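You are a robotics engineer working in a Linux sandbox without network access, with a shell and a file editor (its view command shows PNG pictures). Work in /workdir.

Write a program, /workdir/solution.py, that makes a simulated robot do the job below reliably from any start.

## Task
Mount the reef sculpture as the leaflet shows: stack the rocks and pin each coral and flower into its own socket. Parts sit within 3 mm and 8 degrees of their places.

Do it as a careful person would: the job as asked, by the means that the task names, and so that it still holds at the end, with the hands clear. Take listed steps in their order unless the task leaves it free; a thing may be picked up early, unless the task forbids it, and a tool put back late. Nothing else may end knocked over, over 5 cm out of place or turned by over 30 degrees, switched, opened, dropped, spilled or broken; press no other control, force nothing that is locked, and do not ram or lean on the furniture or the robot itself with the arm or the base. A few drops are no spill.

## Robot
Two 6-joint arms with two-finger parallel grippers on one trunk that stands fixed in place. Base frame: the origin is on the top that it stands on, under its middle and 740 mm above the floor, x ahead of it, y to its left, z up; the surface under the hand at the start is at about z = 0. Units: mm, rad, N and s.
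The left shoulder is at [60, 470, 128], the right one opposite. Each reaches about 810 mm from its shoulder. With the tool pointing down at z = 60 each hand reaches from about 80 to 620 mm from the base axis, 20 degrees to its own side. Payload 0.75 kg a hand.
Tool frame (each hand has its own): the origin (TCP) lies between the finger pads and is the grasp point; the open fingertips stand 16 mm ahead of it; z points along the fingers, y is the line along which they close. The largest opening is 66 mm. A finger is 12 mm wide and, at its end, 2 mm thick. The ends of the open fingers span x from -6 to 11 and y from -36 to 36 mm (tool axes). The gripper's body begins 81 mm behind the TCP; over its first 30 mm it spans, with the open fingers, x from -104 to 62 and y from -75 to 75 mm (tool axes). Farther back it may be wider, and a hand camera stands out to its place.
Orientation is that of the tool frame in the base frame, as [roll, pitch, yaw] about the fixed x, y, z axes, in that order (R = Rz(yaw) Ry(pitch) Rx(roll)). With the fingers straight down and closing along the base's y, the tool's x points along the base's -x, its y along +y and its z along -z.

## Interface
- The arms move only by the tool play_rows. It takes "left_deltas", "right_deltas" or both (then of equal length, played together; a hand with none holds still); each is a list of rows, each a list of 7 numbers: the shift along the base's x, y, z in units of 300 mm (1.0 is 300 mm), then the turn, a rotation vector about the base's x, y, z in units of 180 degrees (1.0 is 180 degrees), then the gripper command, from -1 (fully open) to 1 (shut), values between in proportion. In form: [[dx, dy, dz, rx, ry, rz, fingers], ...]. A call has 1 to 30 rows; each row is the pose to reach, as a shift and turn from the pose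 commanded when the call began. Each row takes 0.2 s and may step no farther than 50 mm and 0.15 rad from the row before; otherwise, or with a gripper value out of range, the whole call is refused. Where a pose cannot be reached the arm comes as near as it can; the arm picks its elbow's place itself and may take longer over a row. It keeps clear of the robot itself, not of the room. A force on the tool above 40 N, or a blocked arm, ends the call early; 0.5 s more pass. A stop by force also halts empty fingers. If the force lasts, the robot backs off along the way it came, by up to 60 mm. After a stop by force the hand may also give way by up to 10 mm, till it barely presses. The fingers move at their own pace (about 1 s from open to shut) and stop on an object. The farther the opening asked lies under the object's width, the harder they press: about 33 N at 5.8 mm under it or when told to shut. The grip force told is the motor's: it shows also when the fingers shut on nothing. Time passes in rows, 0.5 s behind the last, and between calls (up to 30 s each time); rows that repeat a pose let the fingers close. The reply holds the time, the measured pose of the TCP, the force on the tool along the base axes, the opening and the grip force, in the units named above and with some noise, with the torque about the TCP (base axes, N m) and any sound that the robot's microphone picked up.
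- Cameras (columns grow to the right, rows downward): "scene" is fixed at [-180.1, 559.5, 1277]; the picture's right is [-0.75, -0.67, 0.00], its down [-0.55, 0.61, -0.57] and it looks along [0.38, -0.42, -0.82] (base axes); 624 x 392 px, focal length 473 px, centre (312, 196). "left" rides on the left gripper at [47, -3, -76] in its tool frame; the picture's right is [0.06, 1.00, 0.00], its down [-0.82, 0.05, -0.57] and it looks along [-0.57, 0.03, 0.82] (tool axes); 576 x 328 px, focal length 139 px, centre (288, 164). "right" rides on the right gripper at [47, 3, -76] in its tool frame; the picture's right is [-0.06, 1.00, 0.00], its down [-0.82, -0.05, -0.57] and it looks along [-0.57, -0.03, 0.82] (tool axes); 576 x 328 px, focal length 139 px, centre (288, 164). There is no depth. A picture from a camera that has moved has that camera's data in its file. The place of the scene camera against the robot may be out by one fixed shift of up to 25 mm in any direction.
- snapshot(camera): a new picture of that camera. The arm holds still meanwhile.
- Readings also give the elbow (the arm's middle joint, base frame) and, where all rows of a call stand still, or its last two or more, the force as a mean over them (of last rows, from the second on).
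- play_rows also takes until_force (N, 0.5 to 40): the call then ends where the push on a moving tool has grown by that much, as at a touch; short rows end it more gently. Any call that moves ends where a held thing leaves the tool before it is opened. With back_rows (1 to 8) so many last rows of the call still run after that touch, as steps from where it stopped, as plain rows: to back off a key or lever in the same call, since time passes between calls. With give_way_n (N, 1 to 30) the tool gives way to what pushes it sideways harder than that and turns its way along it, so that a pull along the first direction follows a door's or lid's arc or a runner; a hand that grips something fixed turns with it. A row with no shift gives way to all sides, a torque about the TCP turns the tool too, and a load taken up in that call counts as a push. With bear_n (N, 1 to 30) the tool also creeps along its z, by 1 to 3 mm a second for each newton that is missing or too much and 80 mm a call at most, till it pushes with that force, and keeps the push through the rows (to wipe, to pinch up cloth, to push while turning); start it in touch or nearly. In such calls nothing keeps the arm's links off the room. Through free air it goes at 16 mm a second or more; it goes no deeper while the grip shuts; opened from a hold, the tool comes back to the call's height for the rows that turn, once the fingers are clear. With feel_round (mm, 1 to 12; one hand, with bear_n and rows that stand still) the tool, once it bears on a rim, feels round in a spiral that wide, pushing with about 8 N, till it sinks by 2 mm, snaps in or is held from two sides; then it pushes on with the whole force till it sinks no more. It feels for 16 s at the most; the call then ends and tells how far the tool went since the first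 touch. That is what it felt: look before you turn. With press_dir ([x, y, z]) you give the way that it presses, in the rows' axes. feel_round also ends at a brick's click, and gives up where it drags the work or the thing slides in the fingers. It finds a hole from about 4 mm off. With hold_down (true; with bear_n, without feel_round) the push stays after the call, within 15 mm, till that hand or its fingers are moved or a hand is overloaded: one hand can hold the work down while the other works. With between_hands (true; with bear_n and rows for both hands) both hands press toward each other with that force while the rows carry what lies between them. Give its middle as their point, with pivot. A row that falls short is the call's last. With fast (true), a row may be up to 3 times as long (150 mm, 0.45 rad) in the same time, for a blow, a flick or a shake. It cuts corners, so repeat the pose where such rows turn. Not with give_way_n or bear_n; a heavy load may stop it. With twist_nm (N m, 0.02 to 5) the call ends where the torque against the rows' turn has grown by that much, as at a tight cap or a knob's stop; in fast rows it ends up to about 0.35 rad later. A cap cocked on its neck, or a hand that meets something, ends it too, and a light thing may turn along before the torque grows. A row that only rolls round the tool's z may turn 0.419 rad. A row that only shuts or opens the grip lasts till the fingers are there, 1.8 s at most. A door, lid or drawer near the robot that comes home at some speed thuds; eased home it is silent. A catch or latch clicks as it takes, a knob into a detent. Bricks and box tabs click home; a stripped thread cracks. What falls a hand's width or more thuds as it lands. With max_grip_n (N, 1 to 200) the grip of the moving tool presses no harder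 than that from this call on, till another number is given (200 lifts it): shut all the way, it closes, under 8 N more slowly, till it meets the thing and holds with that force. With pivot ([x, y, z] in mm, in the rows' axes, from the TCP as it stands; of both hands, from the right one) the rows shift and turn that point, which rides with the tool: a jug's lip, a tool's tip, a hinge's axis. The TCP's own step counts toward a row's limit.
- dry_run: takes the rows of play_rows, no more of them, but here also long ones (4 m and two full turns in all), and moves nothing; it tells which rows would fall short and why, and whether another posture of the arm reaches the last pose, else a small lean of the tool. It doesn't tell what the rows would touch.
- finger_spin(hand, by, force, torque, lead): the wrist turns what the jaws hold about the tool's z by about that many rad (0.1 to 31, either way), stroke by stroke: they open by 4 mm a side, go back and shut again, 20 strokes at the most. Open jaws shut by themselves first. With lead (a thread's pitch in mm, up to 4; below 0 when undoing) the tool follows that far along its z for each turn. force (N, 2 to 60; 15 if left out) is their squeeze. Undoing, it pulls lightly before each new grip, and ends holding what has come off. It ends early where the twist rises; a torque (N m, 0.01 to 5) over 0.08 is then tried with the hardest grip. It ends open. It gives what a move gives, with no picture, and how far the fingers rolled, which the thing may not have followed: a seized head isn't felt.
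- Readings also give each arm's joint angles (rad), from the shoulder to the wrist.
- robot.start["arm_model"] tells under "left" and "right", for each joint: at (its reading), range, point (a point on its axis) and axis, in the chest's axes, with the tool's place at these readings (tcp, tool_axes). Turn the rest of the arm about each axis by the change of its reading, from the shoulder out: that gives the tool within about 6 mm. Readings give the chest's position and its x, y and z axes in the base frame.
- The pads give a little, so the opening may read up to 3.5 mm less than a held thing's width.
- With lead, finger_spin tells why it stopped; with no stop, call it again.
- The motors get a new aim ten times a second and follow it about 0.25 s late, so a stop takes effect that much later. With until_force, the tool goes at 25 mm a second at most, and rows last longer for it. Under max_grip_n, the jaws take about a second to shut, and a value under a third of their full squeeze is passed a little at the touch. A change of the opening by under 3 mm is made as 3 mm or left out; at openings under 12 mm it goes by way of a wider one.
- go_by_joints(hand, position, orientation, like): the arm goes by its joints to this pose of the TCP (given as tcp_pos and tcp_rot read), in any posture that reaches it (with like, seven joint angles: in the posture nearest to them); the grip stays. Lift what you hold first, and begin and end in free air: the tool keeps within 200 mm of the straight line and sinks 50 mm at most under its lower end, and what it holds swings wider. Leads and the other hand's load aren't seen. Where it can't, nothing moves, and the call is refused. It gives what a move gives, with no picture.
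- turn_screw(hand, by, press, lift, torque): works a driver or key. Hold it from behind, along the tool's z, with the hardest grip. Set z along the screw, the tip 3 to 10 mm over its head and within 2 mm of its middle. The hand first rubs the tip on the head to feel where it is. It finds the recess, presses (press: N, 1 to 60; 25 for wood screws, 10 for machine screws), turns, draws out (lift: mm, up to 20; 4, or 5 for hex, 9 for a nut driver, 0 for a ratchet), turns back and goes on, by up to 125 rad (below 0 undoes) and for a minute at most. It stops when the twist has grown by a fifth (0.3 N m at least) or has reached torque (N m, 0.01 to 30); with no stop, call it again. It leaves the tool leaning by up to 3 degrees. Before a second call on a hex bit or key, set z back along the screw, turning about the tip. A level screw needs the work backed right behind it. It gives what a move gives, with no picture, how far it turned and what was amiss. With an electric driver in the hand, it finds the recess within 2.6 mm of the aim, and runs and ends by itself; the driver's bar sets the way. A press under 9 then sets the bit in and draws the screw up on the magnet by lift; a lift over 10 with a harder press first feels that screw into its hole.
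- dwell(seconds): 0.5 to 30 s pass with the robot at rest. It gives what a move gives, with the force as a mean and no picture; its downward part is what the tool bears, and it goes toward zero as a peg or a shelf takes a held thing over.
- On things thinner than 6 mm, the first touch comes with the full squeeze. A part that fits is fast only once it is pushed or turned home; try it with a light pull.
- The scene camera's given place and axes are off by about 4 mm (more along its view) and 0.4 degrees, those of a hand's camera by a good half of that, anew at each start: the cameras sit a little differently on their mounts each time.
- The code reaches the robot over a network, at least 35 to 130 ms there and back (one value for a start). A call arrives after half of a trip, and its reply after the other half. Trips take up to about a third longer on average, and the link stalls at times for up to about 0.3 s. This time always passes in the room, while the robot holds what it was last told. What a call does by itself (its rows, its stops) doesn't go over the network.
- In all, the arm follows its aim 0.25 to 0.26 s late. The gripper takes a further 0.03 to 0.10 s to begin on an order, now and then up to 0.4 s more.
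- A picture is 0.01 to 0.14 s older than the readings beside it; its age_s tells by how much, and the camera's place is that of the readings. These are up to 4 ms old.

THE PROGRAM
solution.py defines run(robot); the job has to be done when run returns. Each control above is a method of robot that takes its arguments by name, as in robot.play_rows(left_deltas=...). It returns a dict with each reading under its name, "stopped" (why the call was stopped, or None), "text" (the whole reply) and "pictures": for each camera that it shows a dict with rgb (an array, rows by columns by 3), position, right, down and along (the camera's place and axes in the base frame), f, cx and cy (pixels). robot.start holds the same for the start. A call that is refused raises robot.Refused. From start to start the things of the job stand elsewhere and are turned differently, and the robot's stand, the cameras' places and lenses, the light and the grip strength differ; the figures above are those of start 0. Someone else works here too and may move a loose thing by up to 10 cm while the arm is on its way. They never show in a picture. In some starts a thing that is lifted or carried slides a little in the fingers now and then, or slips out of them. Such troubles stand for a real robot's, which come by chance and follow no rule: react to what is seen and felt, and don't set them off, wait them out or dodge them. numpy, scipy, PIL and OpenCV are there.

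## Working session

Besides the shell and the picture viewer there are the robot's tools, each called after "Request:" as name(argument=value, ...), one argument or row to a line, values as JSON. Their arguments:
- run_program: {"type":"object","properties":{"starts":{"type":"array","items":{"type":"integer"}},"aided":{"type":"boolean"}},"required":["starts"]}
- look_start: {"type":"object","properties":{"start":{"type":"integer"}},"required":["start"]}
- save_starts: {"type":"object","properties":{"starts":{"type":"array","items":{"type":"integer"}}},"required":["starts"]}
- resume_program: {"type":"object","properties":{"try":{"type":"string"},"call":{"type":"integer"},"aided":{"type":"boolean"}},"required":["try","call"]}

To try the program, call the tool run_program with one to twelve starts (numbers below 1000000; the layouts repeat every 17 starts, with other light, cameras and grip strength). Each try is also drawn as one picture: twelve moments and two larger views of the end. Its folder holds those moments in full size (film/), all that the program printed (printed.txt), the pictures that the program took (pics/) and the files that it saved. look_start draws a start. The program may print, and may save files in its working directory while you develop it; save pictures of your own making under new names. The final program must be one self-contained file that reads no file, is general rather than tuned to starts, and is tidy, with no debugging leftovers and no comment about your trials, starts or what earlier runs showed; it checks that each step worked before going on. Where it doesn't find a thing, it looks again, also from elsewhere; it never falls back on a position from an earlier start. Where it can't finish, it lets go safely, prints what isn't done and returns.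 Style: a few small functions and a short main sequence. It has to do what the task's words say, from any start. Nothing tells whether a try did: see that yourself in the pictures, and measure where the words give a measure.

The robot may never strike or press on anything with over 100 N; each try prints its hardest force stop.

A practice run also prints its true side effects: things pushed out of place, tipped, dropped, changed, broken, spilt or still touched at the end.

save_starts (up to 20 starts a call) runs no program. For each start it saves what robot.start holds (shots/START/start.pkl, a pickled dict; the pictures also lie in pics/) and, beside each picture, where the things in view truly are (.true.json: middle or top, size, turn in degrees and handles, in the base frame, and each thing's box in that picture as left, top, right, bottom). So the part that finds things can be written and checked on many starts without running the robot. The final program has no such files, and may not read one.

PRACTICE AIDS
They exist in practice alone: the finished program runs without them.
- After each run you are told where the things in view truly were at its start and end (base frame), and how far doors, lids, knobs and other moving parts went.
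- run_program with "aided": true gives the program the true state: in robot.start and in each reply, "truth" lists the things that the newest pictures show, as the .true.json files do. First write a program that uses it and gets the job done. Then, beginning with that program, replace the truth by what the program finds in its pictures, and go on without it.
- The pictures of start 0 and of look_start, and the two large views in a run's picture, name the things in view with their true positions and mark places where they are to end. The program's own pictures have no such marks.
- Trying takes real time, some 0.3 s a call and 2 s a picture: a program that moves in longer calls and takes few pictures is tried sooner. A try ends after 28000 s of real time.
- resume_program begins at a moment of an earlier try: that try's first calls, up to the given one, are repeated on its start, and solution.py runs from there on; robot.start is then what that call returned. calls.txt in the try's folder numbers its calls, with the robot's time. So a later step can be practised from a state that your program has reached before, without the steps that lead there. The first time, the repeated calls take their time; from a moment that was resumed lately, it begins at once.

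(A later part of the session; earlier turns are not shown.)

View /workdir/v/a.png

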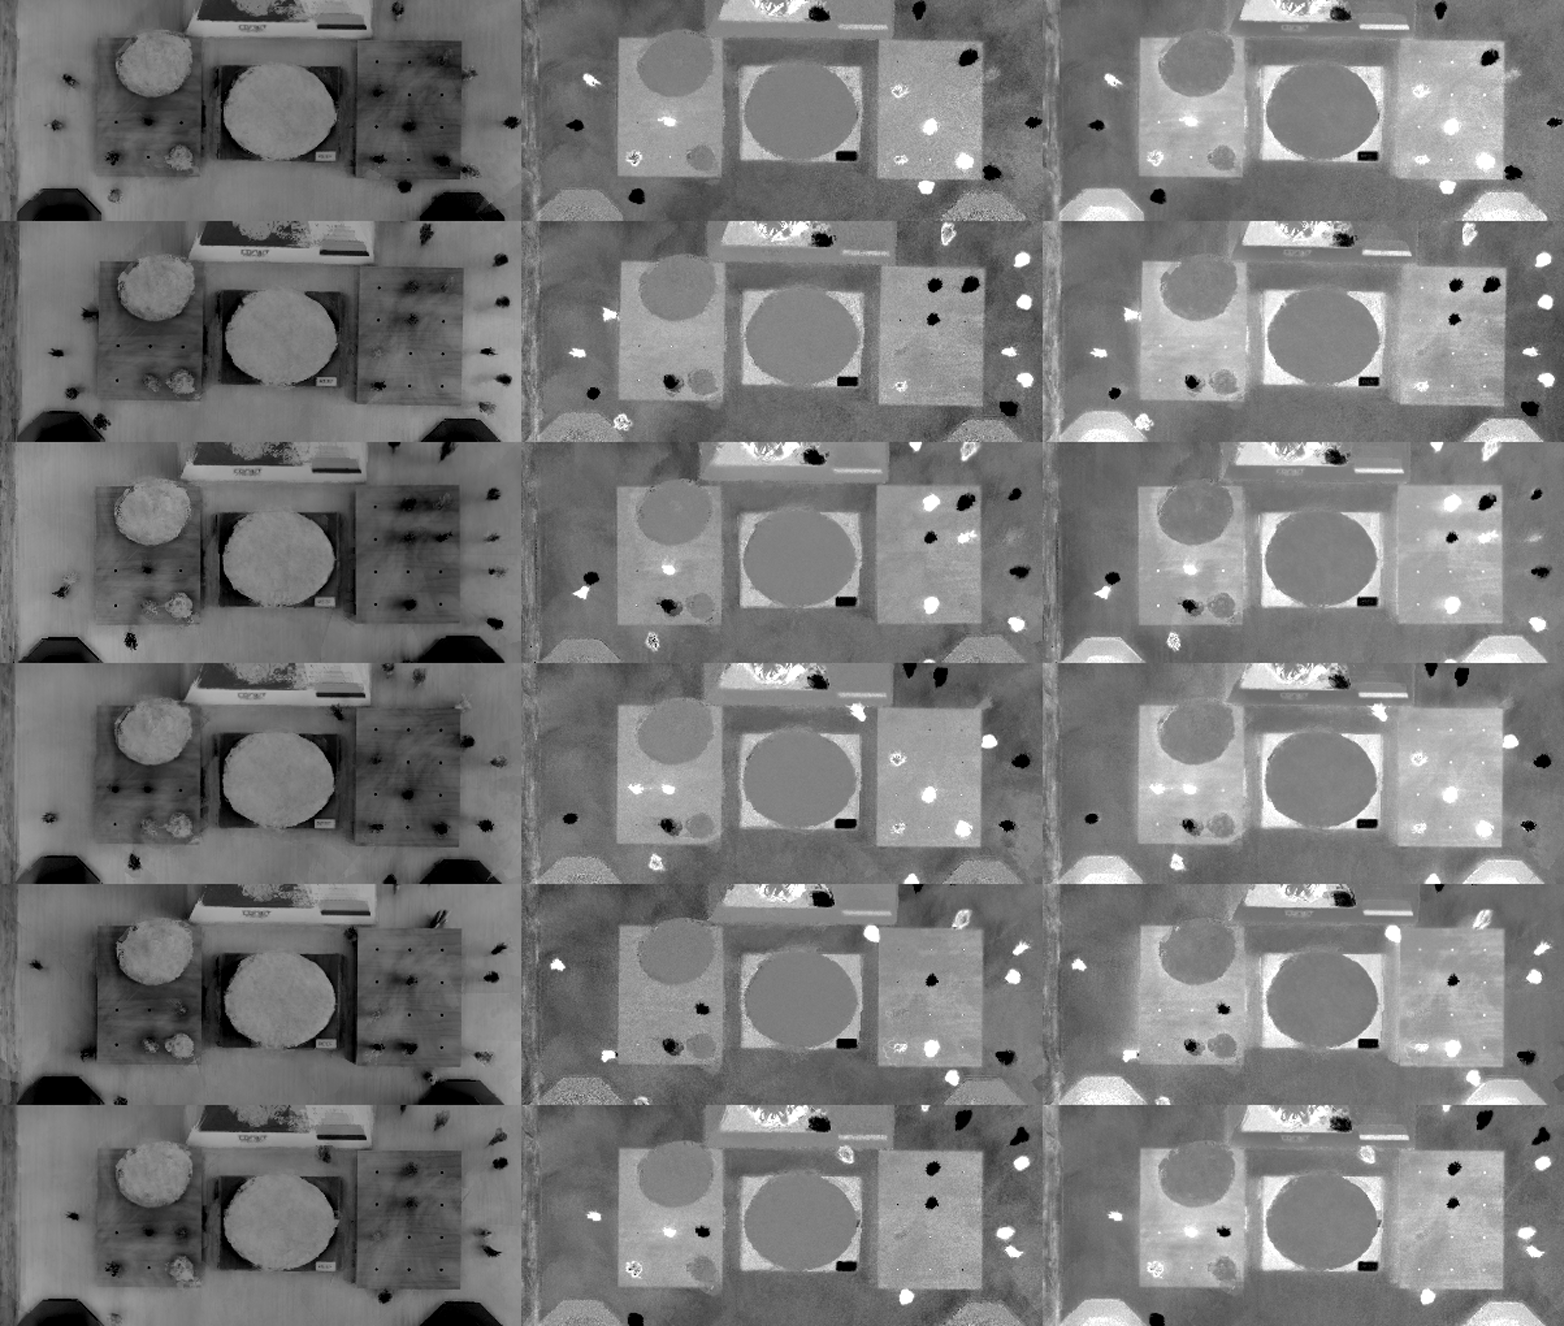

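```bash
cd /workdir; ls; cat build.sh; cat src/10_arm.py
```

```text
bias.py
build.sh
cal1.py
cal2.py
core.py
dev.py
exp
m1.py
m2.py
m3.py
m4.py
m5.py
m6.py
m7.py
mont.py
off.py
old
pics
runs
shots
solution.py
src
start0
v
#!/bin/bash
cd /workdir; cat src/[0-9]*.py > core.py
"""Mounts the reef sculpture: the rocks first, then each coral and flower as the leaflet shows.

The arms calibrate themselves on a survey of the table.  Each thing is then measured again from
close by, gripped, measured in the hand, set into its place and checked there.
Lengths are in mm, angles in rad, both in the robot's base frame unless told otherwise.
"""
from itertools import product

import cv2
import numpy as np
from scipy.optimize import linear_sum_assignment
from scipy.sparse import coo_matrix
from scipy.sparse.csgraph import connected_components
from scipy.spatial.transform import Rotation

UP = np.array([0.0, 0.0, 1.0])
DEG = np.pi / 180
norm = np.linalg.norm


class Trouble(Exception):
    """A step did not work; the caller looks again and tries anew."""


# ---------------------------------------------------------------- geometry

def rot_z(a):
    c, s = np.cos(a), np.sin(a)
    return np.array([[c, -s, 0], [s, c, 0], [0, 0, 1]])


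def rot_y(a):
    c, s = np.cos(a), np.sin(a)
    return np.array([[c, 0, s], [0, 1, 0], [-s, 0, c]])


def turned(vector):
    return Rotation.from_rotvec(vector).as_matrix()


def turn_of(matrix):
    return Rotation.from_matrix(matrix).as_rotvec()


def unit(v):
    return v / norm(v, axis=-1, keepdims=True)


def heading(v):
    return np.arctan2(v[1], v[0])


def tool(yaw, pitch):
    """Fingers down, closing level, their tips swung by pitch towards the heading yaw."""
    return rot_z(yaw) @ rot_y(np.pi - pitch)


def adjust(misfit, size, rounds=6, start=None):
    """Robust Gauss-Newton.  Misfits are in units of their noise, unknowns of their prior spread."""
    x = np.zeros(size) if start is None else start
    for _ in range(rounds):
        r = misfit(x)
        slope = np.stack([(misfit(x + 1e-3 * e) - r) * 1e3 for e in np.eye(size)], 1)
        weighted = slope.T / (1 + r * r / 2)
        x = x - np.linalg.solve(weighted @ slope + np.eye(size), weighted @ r + x)
    return x


# ---------------------------------------------------------------- the arms

UPPER, FORE, HAND, BEND = 305.9, 300.0, 199.7, 0.1957
LOWEST = np.array([-2.9, -1.7, 0.25, -2.0, 0.25, -2.95])
HIGHEST = np.array([2.9, 1.15, 3.0, 2.0, 2.1, 2.95])
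# Spread of an arm's errors: joint zeros, shift and tilt of its foot, shift and turn of its camera.
SPREAD = np.r_[[0.05] * 6, 6, 6, 4, 0.01, 0.01, [2.5] * 3, [0.004] * 3]
FRICTION = np.array([4.0, 8.5, 7.5, 1.0, 1.5, 4.0]) / 1000    # how far a joint trails its aim
WIDE = 66.0


def forward(q):
    """TCP (from the shoulder) and tool axes at these joint angles."""
    waist = rot_z(q[0])
    forearm = waist @ rot_y(q[1] + q[2])
    axes = forearm @ rot_z(q[3]) @ rot_y(q[4]) @ rot_z(q[5])
    return waist @ rot_y(q[1] + BEND) @ UP * UPPER + forearm[:, 2] * FORE + axes[:, 2] * HAND, axes


def inverse(place, axes):
    """Joint angles for a TCP (from the shoulder) and tool axes; out of reach, the arm is straight."""
    wrist = place - axes[:, 2] * HAND
    span = min(norm(wrist), UPPER + FORE - 0.01)
    lean = np.arctan2(norm(wrist[:2]), wrist[2])
    upper = lean - np.arccos((UPPER ** 2 + span ** 2 - FORE ** 2) / (2 * UPPER * span))
    fore = lean + np.arccos((FORE ** 2 + span ** 2 - UPPER ** 2) / (2 * FORE * span))
    m = (rot_z(heading(wrist)) @ rot_y(fore)).T @ axes
    return np.array([heading(wrist), upper - BEND, fore - upper + BEND, np.arctan2(m[1, 2], m[0, 2]),
                     np.arccos(np.clip(m[2, 2], -1, 1)), np.arctan2(m[2, 1], -m[2, 0])])


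def allowed(q):
    return bool((q > LOWEST).all() and (q < HIGHEST).all() and q[2] > BEND + 0.3)


def droop(q):
    """How far the joints' aim has to lead them to bear the arm's weight."""
    return np.array([0, -3.2e-5 * norm(forward(q)[0][:2]), -0.01, -0.007 * np.sin(q[3]), 0, 0])


class Arm:
    def __init__(self, robot, side):
        self.robot, self.side = robot, side
        self.sign = 1 if side == "left" else -1
        self.shoulder = np.array([60.0, 470.0 * self.sign, 128.0])
        self.errors = np.zeros(len(SPREAD))
        self.opening = WIDE
        self.lead, self.way = np.zeros(6), np.zeros(6)
        place, axes = self.read(robot.start)
        eye, sight = camera_of(robot.start["pictures"][side])
        self.mount = axes.T @ (eye - place), axes.T @ sight
        self.aim = self.q

    def read(self, reply):
        place = np.array(reply[self.side + "_tcp_pos"], float)
        axes = Rotation.from_euler("xyz", reply[self.side + "_tcp_rot"]).as_matrix()
        self.q = inverse(place - self.shoulder, axes)
        self.width = reply[self.side + "_gripper_width"]
        return place, axes

    def pose(self, q=None, errors=None):
        """Where the tool truly is at these readings."""
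        e = self.errors if errors is None else errors
        place, axes = forward((self.q if q is None else q) + e[:6])
        tilt = turned([e[9], e[10], 0])
        return self.shoulder + e[6:9] + tilt @ place, tilt @ axes

    def lens(self, errors=None):
        """Place and axes of the hand's camera in the tool frame."""
        e = self.errors if errors is None else errors
        return self.mount[0] + e[11:14], turned(e[14:17]) @ self.mount[1]

    def joints(self, place, axes):
        """The readings at which the tool truly has this pose."""
        e = self.errors
        tilt = turned([e[9], e[10], 0])
        return inverse(tilt.T @ (place - self.shoulder - e[6:9]), tilt.T @ axes) - e[:6]

    def anchor(self, rise=0.0):
        """Gives the arm an absolute aim, from which later rows are counted."""
        place, axes = forward(self.q + droop(self.q))
        place = place + rise * UP
        self.read(self.robot.go_by_joints(
            hand=self.side, position=(place + self.shoulder).tolist(),
            orientation=Rotation.from_matrix(axes).as_euler("xyz").tolist()))
        self.aim = inverse(place, axes)

    def play(self, aims, **options):
        """Plays joint aims as rows."""
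        for first in range(0, len(aims), 30):
            place, axes = forward(self.aim)
            batch = aims[first:first + 30]
            rows = [np.r_[(p - place) / 300, turn_of(r @ axes.T) / np.pi, 1 - 2 * self.opening / WIDE].tolist()
                    for p, r in map(forward, batch)]
            reply = self.robot.play_rows(**{self.side + "_deltas": rows}, **options)
            self.read(reply)
            self.aim = batch[-1]
            if reply["stopped"] or norm(forward(self.aim)[0] - forward(self.q)[0]) > 45:
                self.anchor(rise=6)
                raise Trouble(f"the {self.side} arm was stopped: {reply['stopped']}")

    def travel(self, stations, pace=40.0):
        """Goes briskly through these readings."""
        aims = [self.aim]
        for q in stations:
            start, goal = aims[-1], q + droop(q)
            for count in range(1, 200):
                steps = np.linspace(start, goal, count + 1)
                poses = [forward(a) for a in steps]
                if all(norm(b[0] - a[0]) < pace and np.trace(b[1] @ a[1].T) > 1 + 2 * np.cos(0.135)
                       for a, b in zip(poses, poses[1:])):
                    break
            aims += list(steps[1:])
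        self.play(aims[1:] + aims[-1:])
        self.lead = np.zeros(6)

    def creep(self, place, axes, pace=4.0, learn=True):
        """Goes slowly and straight, each joint's aim leading it by its friction; returns the miss."""
        start, goal = self.q, self.joints(place, axes)
        self.way = np.where(abs(goal - start) > 5e-4, np.sign(goal - start), self.way)
        lead = droop(goal) + self.lead + self.way * FRICTION
        length = max(norm(place - self.pose()[0]), 100 * norm(turn_of(axes @ self.pose()[1].T)))
        steps = np.linspace(start, goal, int(length / pace) + 2) + lead
        self.play([*steps[int(length < pace):], steps[-1]])
        if learn:
            self.lead += 0.8 * np.clip(goal - self.q, -0.012, 0.012)
        return self.pose()[0] - place

    def settle(self, place, axes, within=0.6, pace=4.0):
        for _ in range(6):
            if norm(self.creep(place, axes, pace)) < within:
                break

    def grip(self, opening):
        self.opening = opening
        self.play([self.aim] * 2)

    def look(self):
        return View(self, self.robot.snapshot(camera=self.side)["pictures"][self.side])
```

```bash
cd /workdir; cat src/20_view.py; cat src/30_find.py
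```

```text
# ---------------------------------------------------------------- pictures

def camera_of(picture):
    axes = np.column_stack([picture["right"], picture["down"], picture["along"]])
    return np.array(picture["position"], float), Rotation.from_matrix(axes).as_matrix()


class View:
    """A picture of a hand's camera, with the readings at which it was taken."""

    def __init__(self, arm, picture):
        self.arm, self.rgb, self.focal = arm, np.ascontiguousarray(picture["rgb"], np.uint8), picture["f"]
        self.centre = np.array([picture["cx"], picture["cy"]]) - 0.5
        eye, sight = camera_of(picture)
        axes = sight @ arm.mount[1].T
        self.q = inverse(eye - axes @ arm.mount[0] - arm.shoulder, axes)
        self.width = arm.width
        self.update()

    def camera(self, errors=None):
        (place, axes), (eye, sight) = self.arm.pose(self.q, errors), self.arm.lens(errors)
        return place + axes @ eye, axes @ sight

    def update(self):
        """Takes up the arm's calibration and masks the fingers."""
        self.tool = place, axes = self.arm.pose(self.q)
        self.eye, self.sight = self.camera()
        self.clear = np.ones(self.rgb.shape[:2], np.uint8)
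        self.clear[-48:] = 0
        for side in (-1, 1):
            for piece in (FINGER_OUTLINE[:4], FINGER_OUTLINE[2:]):
                corners = (piece + [0, self.width / 2, 0]) * [1, side, 1]
                outline = cv2.convexHull(self.pixels(place + corners @ axes.T).astype(np.int32))
                cv2.fillConvexPoly(self.clear, outline, 0)

    def pixels(self, points):
        local = (points - self.eye) @ self.sight
        return local[..., :2] / np.maximum(local[..., 2:], 1.0) * self.focal + self.centre

    def rays(self, pixels):
        flat = (pixels - self.centre) / self.focal
        return unit(np.concatenate([flat, np.ones_like(flat[..., :1])], -1)) @ self.sight.T

    def sample(self, points):
        """The colours at a grid of points, and which of them are in sight."""
        at = self.pixels(points).astype(np.float32)
        return (cv2.remap(self.rgb, at, None, cv2.INTER_CUBIC, borderMode=cv2.BORDER_REPLICATE),
                cv2.remap(self.clear, at, None, cv2.INTER_NEAREST) > 0)


FINGER_OUTLINE = np.array([[11, -2, 18], [-6, -2, 18], [17, 22, -30], [-14, -2, -30], [17, -2, -30],
                           [26, 50, -48], [26, 50, -72], [-25, 50, -60], [-25, -2, -60], [5, -2, -62]], float)


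def grid(centre, half, step):
    """A level square of points around a centre; rows run along x."""
    line = np.arange(-half, half + step / 2, step)
    x, y = np.meshgrid(line, line, indexing="ij")
    return np.dstack([x, y, 0 * x]) + centre


# ---------------------------------------------------------------- calibration

TABLE_TOP, PLATE_TOP, BOARD_TOP, BASE_TOP, MIDDLE_HEIGHT = 0.0, 12.0, 20.0, 42.0, 32.8
LEVELS = np.array([TABLE_TOP, BOARD_TOP, BASE_TOP, BOARD_TOP + MIDDLE_HEIGHT])


def features(view):
    """SIFT features of the picture as seen from above: places, rays, looks and headings."""
    ground = grid(np.r_[view.eye[:2], 30], 1.6 * (view.eye[2] - 30), 1.75)
    colours, seen = view.sample(ground)
    x, y, w, h = cv2.boundingRect(seen.astype(np.uint8))
    ground, grey, seen = (a[y:y + h, x:x + w] for a in (ground, colours[..., 1], seen))
    spots, looks = cv2.SIFT_create(contrastThreshold=0.01).detectAndCompute(
        np.ascontiguousarray(grey), cv2.erode(seen.astype(np.uint8), np.ones((7, 7))))
    small = [k for k, s in enumerate(spots) if s.size < 11]
    places = ground[0, 0] + np.array([[spots[k].pt[1] - 0.25, spots[k].pt[0] - 0.25, 0] for k in small]) * 1.75
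    return (places, unit(places - view.eye) @ view.sight, np.sqrt(looks[small] / looks[small].sum(1)[:, None]),
            np.array([spots[k].angle for k in small]) * DEG)


def matches(found):
    """Pairs of features, numbered through all pictures, that show the same spot."""
    first = np.cumsum([0] + [len(f[0]) for f in found])
    pairs = []
    for i, a in enumerate(found):
        for j, b in enumerate(found[:i]):
            likeness, rows = a[2] @ b[2].T, np.arange(len(a[2]))
            best = likeness.argmax(1)
            gap = 1 - likeness[rows, best]
            likeness[rows, best] = 0
            good = ((gap < 0.6 * (1 - likeness.max(1))) & (gap < 0.09) & (norm(a[0] - b[0][best], axis=1) < 80)
                    & (np.cos(a[3] - b[3][best]) > 0.9))
            pairs.append(np.c_[first[i] + rows, first[j] + best][good])
    return np.vstack(pairs)


def crossings(eyes, rays, track, weights):
    """For each track, the point nearest to all its rays."""
    across = (np.eye(3) - rays[:, :, None] * rays[:, None]) * weights[:, None, None]
    total = coo_matrix((np.ones(len(track)), (track, np.arange(len(track))))).tocsr()
    return np.linalg.solve((total @ across.reshape(-1, 9)).reshape(-1, 3, 3) + 1e-12 * np.eye(3),
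                           (total @ (across @ eyes[:, :, None])[..., 0])[..., None])[..., 0]


def calibrate(arms, views):
    """Finds the arms' errors such that all pictures agree on the spots that they share."""
    found = [features(v) for v in views]
    pairs = matches(found)
    owner = np.repeat(np.arange(len(views)), [len(f[0]) for f in found])
    local = np.vstack([f[1] for f in found])

    def lines(x):
        errors = x.reshape(len(arms), -1) * SPREAD
        eyes, sights = map(np.array, zip(*(v.camera(errors[arms.index(v.arm)]) for v in views)))
        return lambda k: (eyes[owner[k]], (sights[owner[k]] @ local[k, :, None])[..., 0])

    def skew(x, among):
        (eye_a, a), (eye_b, b) = map(lines(x), among.T)
        n, m = np.cross(eye_a - eye_b, a), np.cross(eye_a - eye_b, b)
        return (n * b).sum(1) / np.sqrt((n * n + m * m).sum(1) + 1e-9)

    def bundle(x, spots, track, weights):
        eyes, rays = lines(x)(spots)
        points = crossings(eyes, rays, track, weights)
        return points, np.cross(unit(points[track] - eyes), rays), norm(points[track] - eyes, axis=1)

    x = np.zeros(len(arms) * len(SPREAD))
    for noise in (0.02, 0.003):
        x = adjust(lambda x: skew(x, pairs[::4]) / noise, len(x), 4, x)
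    pairs = pairs[abs(skew(x, pairs)) < 0.004]
    label = connected_components(coo_matrix((np.ones(len(pairs)), pairs.T), (len(local),) * 2), False)[1]
    sound = np.ones(len(local), bool)
    for _ in range(2):
        spots = np.flatnonzero(sound & (np.bincount(label, sound)[label] >= 3))
        track = np.unique(label[spots], return_inverse=True)[1]
        points, _, ranges = bundle(x, spots, track, np.ones(len(spots)))
        rise = max(np.arange(-14, 14, 0.5), key=lambda r: (abs(points[:, 2:] + r - LEVELS) < 1.5).sum())
        level = LEVELS[abs(points[:, 2:] + rise - LEVELS).argmin(1)]
        flat = abs(points[:, 2] + rise - level) < 3

        def misfit(x):
            moved, off, _ = bundle(x, spots, track, ranges ** -2.0)
            return np.r_[off.ravel() / 0.0015, (moved[:, 2] - level)[flat]]

        x = adjust(misfit, len(x), 4, x)
        off = norm(bundle(x, spots, track, ranges ** -2.0)[1], axis=1)
        sound[spots[off > 0.005]] = False
    if len(spots) < 500 or np.median(off) > 0.003:
        raise Trouble("the pictures do not agree on where the cameras are")
    for arm, errors in zip(arms, x.reshape(len(arms), -1) * SPREAD):
        arm.errors = errors
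    for view in views:
        view.update()


# ---------------------------------------------------------------- finding things by colour

TINTS = {"rose": "red", "coral": "red", "dahlia": "yellow", "frill": "green", "sponge": "blue", "lily": "white"}


def ramp(x, low, high):
    return np.clip((x - low) / (high - low), 0, 1)


def chroma(rgb, grey):
    """Redness, blueness and brightness as log ratios to the camera's grey."""
    level = np.log((rgb + np.float32(6)) / np.float32(grey + 6))
    return level[..., 0] - level[..., 1], level[..., 2] - level[..., 1], level[..., 1]


def tinted(rgb, grey, tint):
    """How far each pixel has this tint rather than that of wood or rock (0 to 1)."""
    red, blue, light = chroma(rgb, grey)
    purple = 0.75 * red + 0.66 * blue
    if tint == "red":
        return ramp(purple, 0.12, 0.36)
    if tint == "green":
        return ramp(np.minimum(0.05 - red, -purple), 0.06, 0.3)
    if tint == "blue":
        return ramp(np.minimum(blue, -red), 0.03, 0.25)
    if tint == "yellow":
        return ramp(np.minimum(-blue - 0.3 + 2 * np.minimum(red - 0.1, 0), -purple), 0.1, 0.34)
    return ramp(np.hypot(red, blue), 0.14, 0.07) * ramp(light, -0.9, -0.6)


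def blobs(view, tint):
    """Ray, angular width and pinkness of each whole patch of this tint."""
    mask = (tinted(view.rgb, view.arm.grey, tint) > 0.5).astype(np.uint8)
    count, label = cv2.connectedComponents(cv2.morphologyEx(mask, cv2.MORPH_CLOSE, np.ones((3, 3))))
    cut = set(label[cv2.erode(view.clear, np.ones((3, 3)), borderValue=0) == 0])
    area = np.bincount(label.ravel())
    for k in range(1, count):
        if k not in cut and 20 < area[k] < 6000:
            rows, columns = np.nonzero(label == k)
            rays = view.rays(np.c_[columns, rows])
            weight = (rays @ view.sight[:, 2]) ** 3 / view.focal ** 2
            red, blue, _ = chroma(view.rgb[rows, columns], view.arm.grey)
            yield unit(weight @ rays), 2 * np.sqrt(weight.sum() / np.pi), np.median(blue[red >= np.median(red)])


def coloured_spots(views, least=3):
    """Kind and place of each small coloured thing on which enough pictures agree."""
    spots = []
    for tint in dict.fromkeys(TINTS.values()):
        seen = [(k, *blob) for k, view in enumerate(views) for blob in blobs(view, tint)]
        if len(seen) < 2:
            continue
        owner, rays, widths, pinkness = map(np.array, zip(*seen))
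        eyes = np.array([v.eye for v in views])[owner]
        a, b = np.nonzero((owner[:, None] < owner) & (rays @ rays.T < 0.98)
                          & (abs(((eyes[:, None] - eyes) * unit(np.cross(rays[:, None], rays) + 1e-9)).sum(2)) < 5))
        if len(a) == 0:
            continue
        both = np.r_[a, b]
        points = crossings(eyes[both], rays[both], np.tile(np.arange(len(a)), 2), np.ones(len(both)))
        points = points[((points > [-60, -620, 0]) & (points < [780, 620, 330])).all(1)]
        depth = points @ rays.T - (eyes * rays).sum(1)
        off = norm(points[:, None] - eyes - depth[..., None] * rays, axis=2)
        votes = (off < 7) * (depth * widths > 14) * (depth * widths < 48) * (1 - off / 14)
        while len(points) and (votes > 0).sum(1).max() >= least:
            best = (votes.sum(1) * ((votes > 0).sum(1) >= least)).argmax()
            k = np.flatnonzero(votes[best])
            place = crossings(eyes[k], rays[k], 0 * k, depth[best, k] ** -2.0)[0]
            kind = next(name for name in TINTS if TINTS[name] == tint)
            spots.append(("coral" if tint == "red" and np.median(pinkness[k]) < 0.04 else kind, place, len(k)))
            votes[:, (off[best] < 18) & (depth[best] > 0)] = 0
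    return spots
```

```bash
cd /workdir; cat src/35_rock.py; cat off.py; cat exp/e6.py; cat exp/lib.py
```

```text
# ---------------------------------------------------------------- finding rocks by their socket rings

def mirrored(*corners):
    return np.array(sorted({(x * a, y * b, 0.0) for x, y in corners for a in (1, -1) for b in (1, -1)}))


class Rock:
    """Its pose is that of the middle of its top."""

    def __init__(self, name, sockets, half, height):
        self.name, self.sockets, self.half, self.height = name, sockets, half, height
        self.place, self.axes = None, np.eye(3)

    def at(self, point):
        return self.place + self.axes @ point

    def yaw(self):
        return heading(self.axes[:, 0])


def kit_rocks():
    return (Rock("base", mirrored((0, 111), (52.9, 90), (85.6, 34.3)), (104, 126), BASE_TOP - PLATE_TOP),
            Rock("middle rock", mirrored((0, 64.1), (43.8, 35.8)), (62, 78), MIDDLE_HEIGHT),
            Rock("peak rock", np.zeros((1, 3)), (27, 27), 37.0))


def ring_likeness(views, plane):
    """How much each point of a level grid looks like the middle of a dark-centred ring."""
    step = norm(plane[1, 0] - plane[0, 0])
    x, y, _ = grid(0, step * round(9 / step), step).T
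    radius = np.hypot(x, y)
    inner = ramp(radius, 6.4, 5.6) + 1.5 * ramp(radius, 3.4, 2.6)
    around = [ramp(radius, 6.6, 7.2) * ramp(radius, 9.0, 8.4) * side for side in
              (x >= abs(y), -x >= abs(y), y >= abs(x), -y >= abs(x))]
    total, weights = np.zeros(plane.shape[:2]), np.zeros(plane.shape[:2])
    for view in views:
        distance = norm(plane - view.eye, axis=2)
        steep = (view.eye[2] - plane[..., 2]) / distance
        weight = ramp(steep, 0.45, 0.7) * ramp(distance, 330, 130)
        if weight.any():
            colours, seen = view.sample(plane)
            blue = np.log(colours[..., 2] + np.float32(25))
            middle, *rim = (cv2.filter2D(blue, -1, k / k.sum()) for k in (inner, *around))
            weight *= cv2.erode(seen.astype(np.uint8), np.ones(radius.shape))
            total += weight * np.clip(np.min(rim, 0) - middle, -0.1, 0.8)
            weights += weight
    return total / (weights + 0.02)


def ring_near(views, guess, reach=4.0):
    """The middle of the ring near this point, or None."""
    plane = grid(guess, reach + 9, 0.5)
    score = ring_likeness(views, plane)[18:-18, 18:-18]
    i, j = np.unravel_index(score.argmax(), score.shape)
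    if score[i, j] < 0.12 or min(i, j) == 0 or max(i, j) == len(score) - 1:
        return None
    weight = np.maximum(score - 0.7 * score[i, j], 0)
    return np.tensordot(weight, plane[18:-18, 18:-18], 2) / weight.sum()


def rock_likeness(views, plane):
    """How much of the ground around each point of a level grid has the colour of rock."""
    total, count = np.zeros(plane.shape[:2]), np.zeros(plane.shape[:2])
    for view in views:
        colours, seen = view.sample(plane)
        seen &= norm(plane - view.eye, axis=2) < min(330, 1.8 * (view.eye[2] - plane[0, 0, 2]))
        total += seen * tinted(colours, view.arm.grey, "white")
        count += seen
    return cv2.blur(total / np.maximum(count, 1), (33, 33))


def best_layout(score, plane, sockets, yaws):
    """Mean score, place and axes where this layout of sockets lies best on a map of 1 mm steps."""
    rim = int(norm(sockets, axis=1).max()) + 2
    best = (-1.0, None, None)
    for yaw in yaws:
        steps = np.rint(sockets @ rot_z(yaw).T).astype(int)
        mean = sum(score[rim + i:i - rim, rim + j:j - rim] for i, j, _ in steps) / len(steps)
        i, j = np.unravel_index(mean.argmax(), mean.shape)
        if mean[i, j] > best[0]:
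            best = mean[i, j], plane[rim + i, rim + j], rot_z(yaw)
    return best


def fit_rings(views, rock, spread, reach=4.0, sockets=None):
    """Refines a rock's pose on the rings in sight, given the spread of its shift and turn.

    Returns how many of its rings were seen where they belong.
    """
    sockets = rock.sockets if sockets is None else sockets
    seen = [(k, view.eye, ring_near([view], rock.at(s), reach)) for view in views for k, s in enumerate(sockets)]
    seen = [(k, eye, unit(ring - eye)) for k, eye, ring in seen if ring is not None]
    if not seen:
        return 0
    which, eyes, rays = map(np.array, zip(*seen))

    def pose(x):
        return rock.place + x[:3] * spread[:3], turned(x[3:] * spread[3:]) @ rock.axes

    def misfit(x):
        place, axes = pose(x)
        return np.cross(place + sockets[which] @ axes.T - eyes, rays).ravel()

    x = adjust(lambda x: misfit(x) / 0.3, 6, start=adjust(lambda x: misfit(x) / 2, 6, 3))
    fitting = len(set(which[norm(misfit(x).reshape(-1, 3), axis=1) < 1.2]))
    rock.place, rock.axes = pose(x)
    return fitting


import pickle,os,time,sys
from core import *
np.set_printoptions(precision=2,suppress=True,linewidth=170)
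def sheet(ims,cols,out='v/a.png',scale=1,interp=cv2.INTER_CUBIC):
    ims=[np.dstack([i]*3) if i.ndim==2 else i for i in ims]
    h=max(i.shape[0] for i in ims);w=max(i.shape[1] for i in ims)
    W=np.zeros((h*((len(ims)+cols-1)//cols),w*cols,3),np.uint8)
    for k,i in enumerate(ims): W[h*(k//cols):h*(k//cols)+i.shape[0],w*(k%cols):w*(k%cols)+i.shape[1]]=np.clip(i,0,255)
    if scale!=1: W=cv2.resize(W,None,fx=scale,fy=scale,interpolation=interp)
    cv2.imwrite(out,W[...,::-1])
class Stub: pass
def survey6(s,fresh=False):
    L=pickle.load(open(f'runs/006_start{s}/log.pkl','rb'));r=Stub();r.start=L[0][1]
    arms=[Arm(r,h) for h in ('left','right')];f=f'v/cal{s}.npy'
    if os.path.exists(f) and not fresh:
        for a,e in zip(arms,np.load(f)): a.errors=e
    V=[View(arms[e[1]=='right'],e[2]['pictures'][e[1]]) for e in L if e[0]=='snap' and e[1]!='scene']
    if not arms[0].errors.any():
        t=time.time();calibrate(arms,V);np.save(f,[a.errors for a in arms]);print('cal',s,time.time()-t)
        for a in arms: print(a.errors*np.r_[[57.3]*6,1,1,1,57.3,57.3,1,1,1,[57.3]*3])
    truth={}
    for e in L:
        if e[0]=='snap':
            for t in e[2].get('truth') or []: truth[str(t['centre'])]=t
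    return arms,V,list(truth.values())
def setgrey(arms,V):
    for a in arms:
        c=[x.sample(grid([350,-40,42],25,5)) for x in V if x.arm is a];a.grey=np.median(np.vstack([k[s] for k,s in c]),0)
NM={'pinned rose':'rose','pinned tube sponge':'sponge','pinned dahlia':'dahlia','pinned lettuce coral':'frill','pinned branch coral':'coral'}
SHIFT={0:(7.5,0,0),2:(1,-3,0),7:(0,0,0),9:(-1,0,0),14:(-1.5,-1,0),15:(-4,0,0)}
class Log:
    def __init__(s,robot): s.r=robot;s.start=robot.start;s.Refused=robot.Refused;s.L=[('start',{},robot.start)]
    def __getattr__(s,n):
        def f(**kw):
            r=getattr(s.r,n)(**kw);s.L.append((n,kw,r));return r
        return f
# x, |y|, z, yaw towards the middle, pitch
VIEWS=[(400,470,230,0,0),(470,430,220,-10,28),(420,400,210,-70,15),(300,420,200,60,-15),(270,330,190,130,0),(230,260,190,40,-25),
 (330,270,170,-20,5),(420,250,180,85,0),(430,230,200,20,30),(340,120,170,70,20),(300,60,170,10,12),(280,0,190,20,40),(380,40,180,100,15),(250,130,150,50,0),(380,150,170,110,35),(400,330,170,-45,35)]
def run(robot):
    import sys;sys.stdout=open("out.txt","w",buffering=1)
    robot=Log(robot);b=Bot(robot)
    for h in SH:
        p,R=b.cmd[h]
        b.r=robot.go_by_joints(hand=h,position=[float(v) for v in p],orientation=[float(v) for v in Rot.from_matrix(R).as_euler('xyz')]);b.say(h,'gbj')
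    for h,s in (('left',1),('right',-1)):
        b.joint(h,[300,s*470,260],tool(0,0),say=True)
    b.snap('scene')
    for h,s in (('left',1),('right',-1)):
        for x,y,z,yaw,pitch in VIEWS:
            b.joint(h,[x,s*y,z],tool(-s*yaw,pitch),say=True);b.snap(h)
        b.joint(h,[300,s*470,260],tool(0,0),say=True)
    b.snap('scene')
    b.save()
import numpy as np, time, pickle
from scipy.spatial.transform import Rotation as Rot
np.set_printoptions(precision=2,suppress=True,linewidth=170)
def rz(a): c,s=np.cos(a),np.sin(a); return np.array([[c,-s,0],[s,c,0],[0,0,1]])
def ry(a): c,s=np.cos(a),np.sin(a); return np.array([[c,0,s],[0,1,0],[-s,0,c]])
def rx(a): c,s=np.cos(a),np.sin(a); return np.array([[1,0,0],[0,c,-s],[0,s,c]])
def rotvec(R): return Rot.from_matrix(R).as_rotvec()
def expm(w): return Rot.from_rotvec(w).as_matrix()
L1,L2,L3,BEND=305.9,300.0,199.7,0.1957
LO=np.array([-3.05,-1.81,0.04,-3.05,-1.83,-3.05]);HI=np.array([3.05,1.22,3.10,3.05,2.19,3.05])
SH={'left':np.array([60,470,128.]),'right':np.array([60,-470,128.])}
SG={'left':np.array([-1,1,1,-1,1,-1.]),'right':np.ones(6)}
def fk(h,a):
    R1=rz(a[0]);e=SH[h]+R1@ry(a[1]+BEND)@[0,0,L1]
    R3=R1@ry(a[1]+a[2]);w=e+R3[:,2]*L2
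    R=R3@rz(a[3])@ry(a[4])@rz(a[5])
    return w+R[:,2]*L3,R
def ik(h,p,R,near=None):
    w=p-R[:,2]*L3-SH[h];r=np.hypot(w[0],w[1]);d=np.linalg.norm(w)
    if d>L1+L2-1: return None
    a0=np.arctan2(w[1],w[0]);g=np.arctan2(r,w[2])
    up=g-np.arccos((L1*L1+d*d-L2*L2)/(2*L1*d));fo=g+np.arccos((L2*L2+d*d-L1*L1)/(2*L2*d))
    M=(rz(a0)@ry(fo)).T@R;out=[]
    for s in (1,-1):
        a4=s*np.arccos(np.clip(M[2,2],-1,1));a3=np.arctan2(s*M[1,2],s*M[0,2]);a5=np.arctan2(s*M[2,1],-s*M[2,0])
        a=np.array([a0,up-BEND,fo-up+BEND,a3,a4,a5])
        if (a>LO).all() and (a<HI).all(): out.append(a)
    if not out: return None
    n=np.zeros(6) if near is None else near
    return min(out,key=lambda a:np.abs(a-n)[3]+0.3*np.abs(a-n)[5])
def tool(yaw,pitch): return rz(np.radians(yaw))@ry(np.pi-np.radians(pitch))
def radial(h,p): return np.degrees(np.arctan2(p[1]-SH[h][1],p[0]-SH[h][0]))
def angles(r,h): return np.delete(r[h+'_joint angles'],2)*SG[h]
def pose(r,h): return np.array(r[h+'_tcp_pos']),Rot.from_euler('xyz',r[h+'_tcp_rot']).as_matrix()
class Bot:
    def __init__(s,robot):
        s.robot=robot;s.r=robot.start;s.log=[('start',robot.start)]
        s.cmd={h:pose(s.r,h) for h in SH};s.g={h:-1 for h in SH}
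    def play(s,h,poses,hold=1,g=None,say=False,**kw):
        if g is not None: s.g[h]=g
        poses=list(poses)+[poses[-1]]*hold
        while poses:
            p0,R0=s.cmd[h];ch,poses=poses[:30],poses[30:]
            rows=[[*((p-p0)/300),*(rotvec(R@R0.T)/np.pi),s.g[h]] for p,R in ch]
            s.r=r=s.robot.play_rows(**{h+'_deltas':[[float(v) for v in x] for x in rows]},**kw)
            s.cmd[h]=ch[-1]
            s.log.append(('move',h,ch[-1],r,kw))
            if r['stopped']:
                s.cmd[h]=pose(r,h);print('STOP',r['stopped']);break
        if say: s.say(h)
        return s.r
    def say(s,h,tag=''):
        r=s.r;p,R=pose(r,h)
        print(tag,h,'t',r['time'],'p',p,'err',p-s.cmd[h][0],np.degrees(rotvec(R@s.cmd[h][1].T)),'F',r.get(h+'_mean force',r[h+'_ft_force']),'w',r[h+'_gripper_width'],r[h+'_grip_force'],
              *[l for l in r['text'].split('\n') if not l.startswith(('left','right','chest','time'))])
    def line(s,h,p,R=None,step=30,**kw):
        p0,R0=s.cmd[h];R=R0 if R is None else R;p=np.array(p,float);w=rotvec(R@R0.T)
        n=int(max(1,np.ceil(np.linalg.norm(p-p0)/step),np.ceil(np.linalg.norm(w)/0.13)))
        return s.play(h,[(p0+(p-p0)*k/n,expm(w*k/n)@R0) for k in range(1,n+1)],**kw)
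    def by(s,h,d,**kw): return s.line(h,s.cmd[h][0]+d,**kw)
    def joint(s,h,p,R,**kw):
        a=angles(s.r,h);a0=ik(h,*s.cmd[h],a);a0=a if a0 is None else a0
        a1=ik(h,np.array(p,float),R,a0*0.5)
        if a1 is None: print('no ik',p);return None
        n=1
        while True:
            P=[s.cmd[h]]+[fk(h,a0+(a1-a0)*k/n) for k in range(1,n+1)]
            if np.abs(a1-a0).max()/n<0.25 and all(np.linalg.norm(x[0]-y[0])<45 and np.linalg.norm(rotvec(x[1]@y[1].T))<0.14 for x,y in zip(P,P[1:])): break
            n+=1
        return s.play(h,P[1:],**kw)
    def grip(s,h,width,**kw):
        return s.play(h,[s.cmd[h]],g=float(np.clip(1-width/33,-1,1)),**kw)
    def snap(s,c):
        r=s.robot.snapshot(camera=c);s.log.append(('snap',c,r,s.r));return r['pictures'][c]
    def save(s): pickle.dump(s.log,open('log.pkl','wb'))
```

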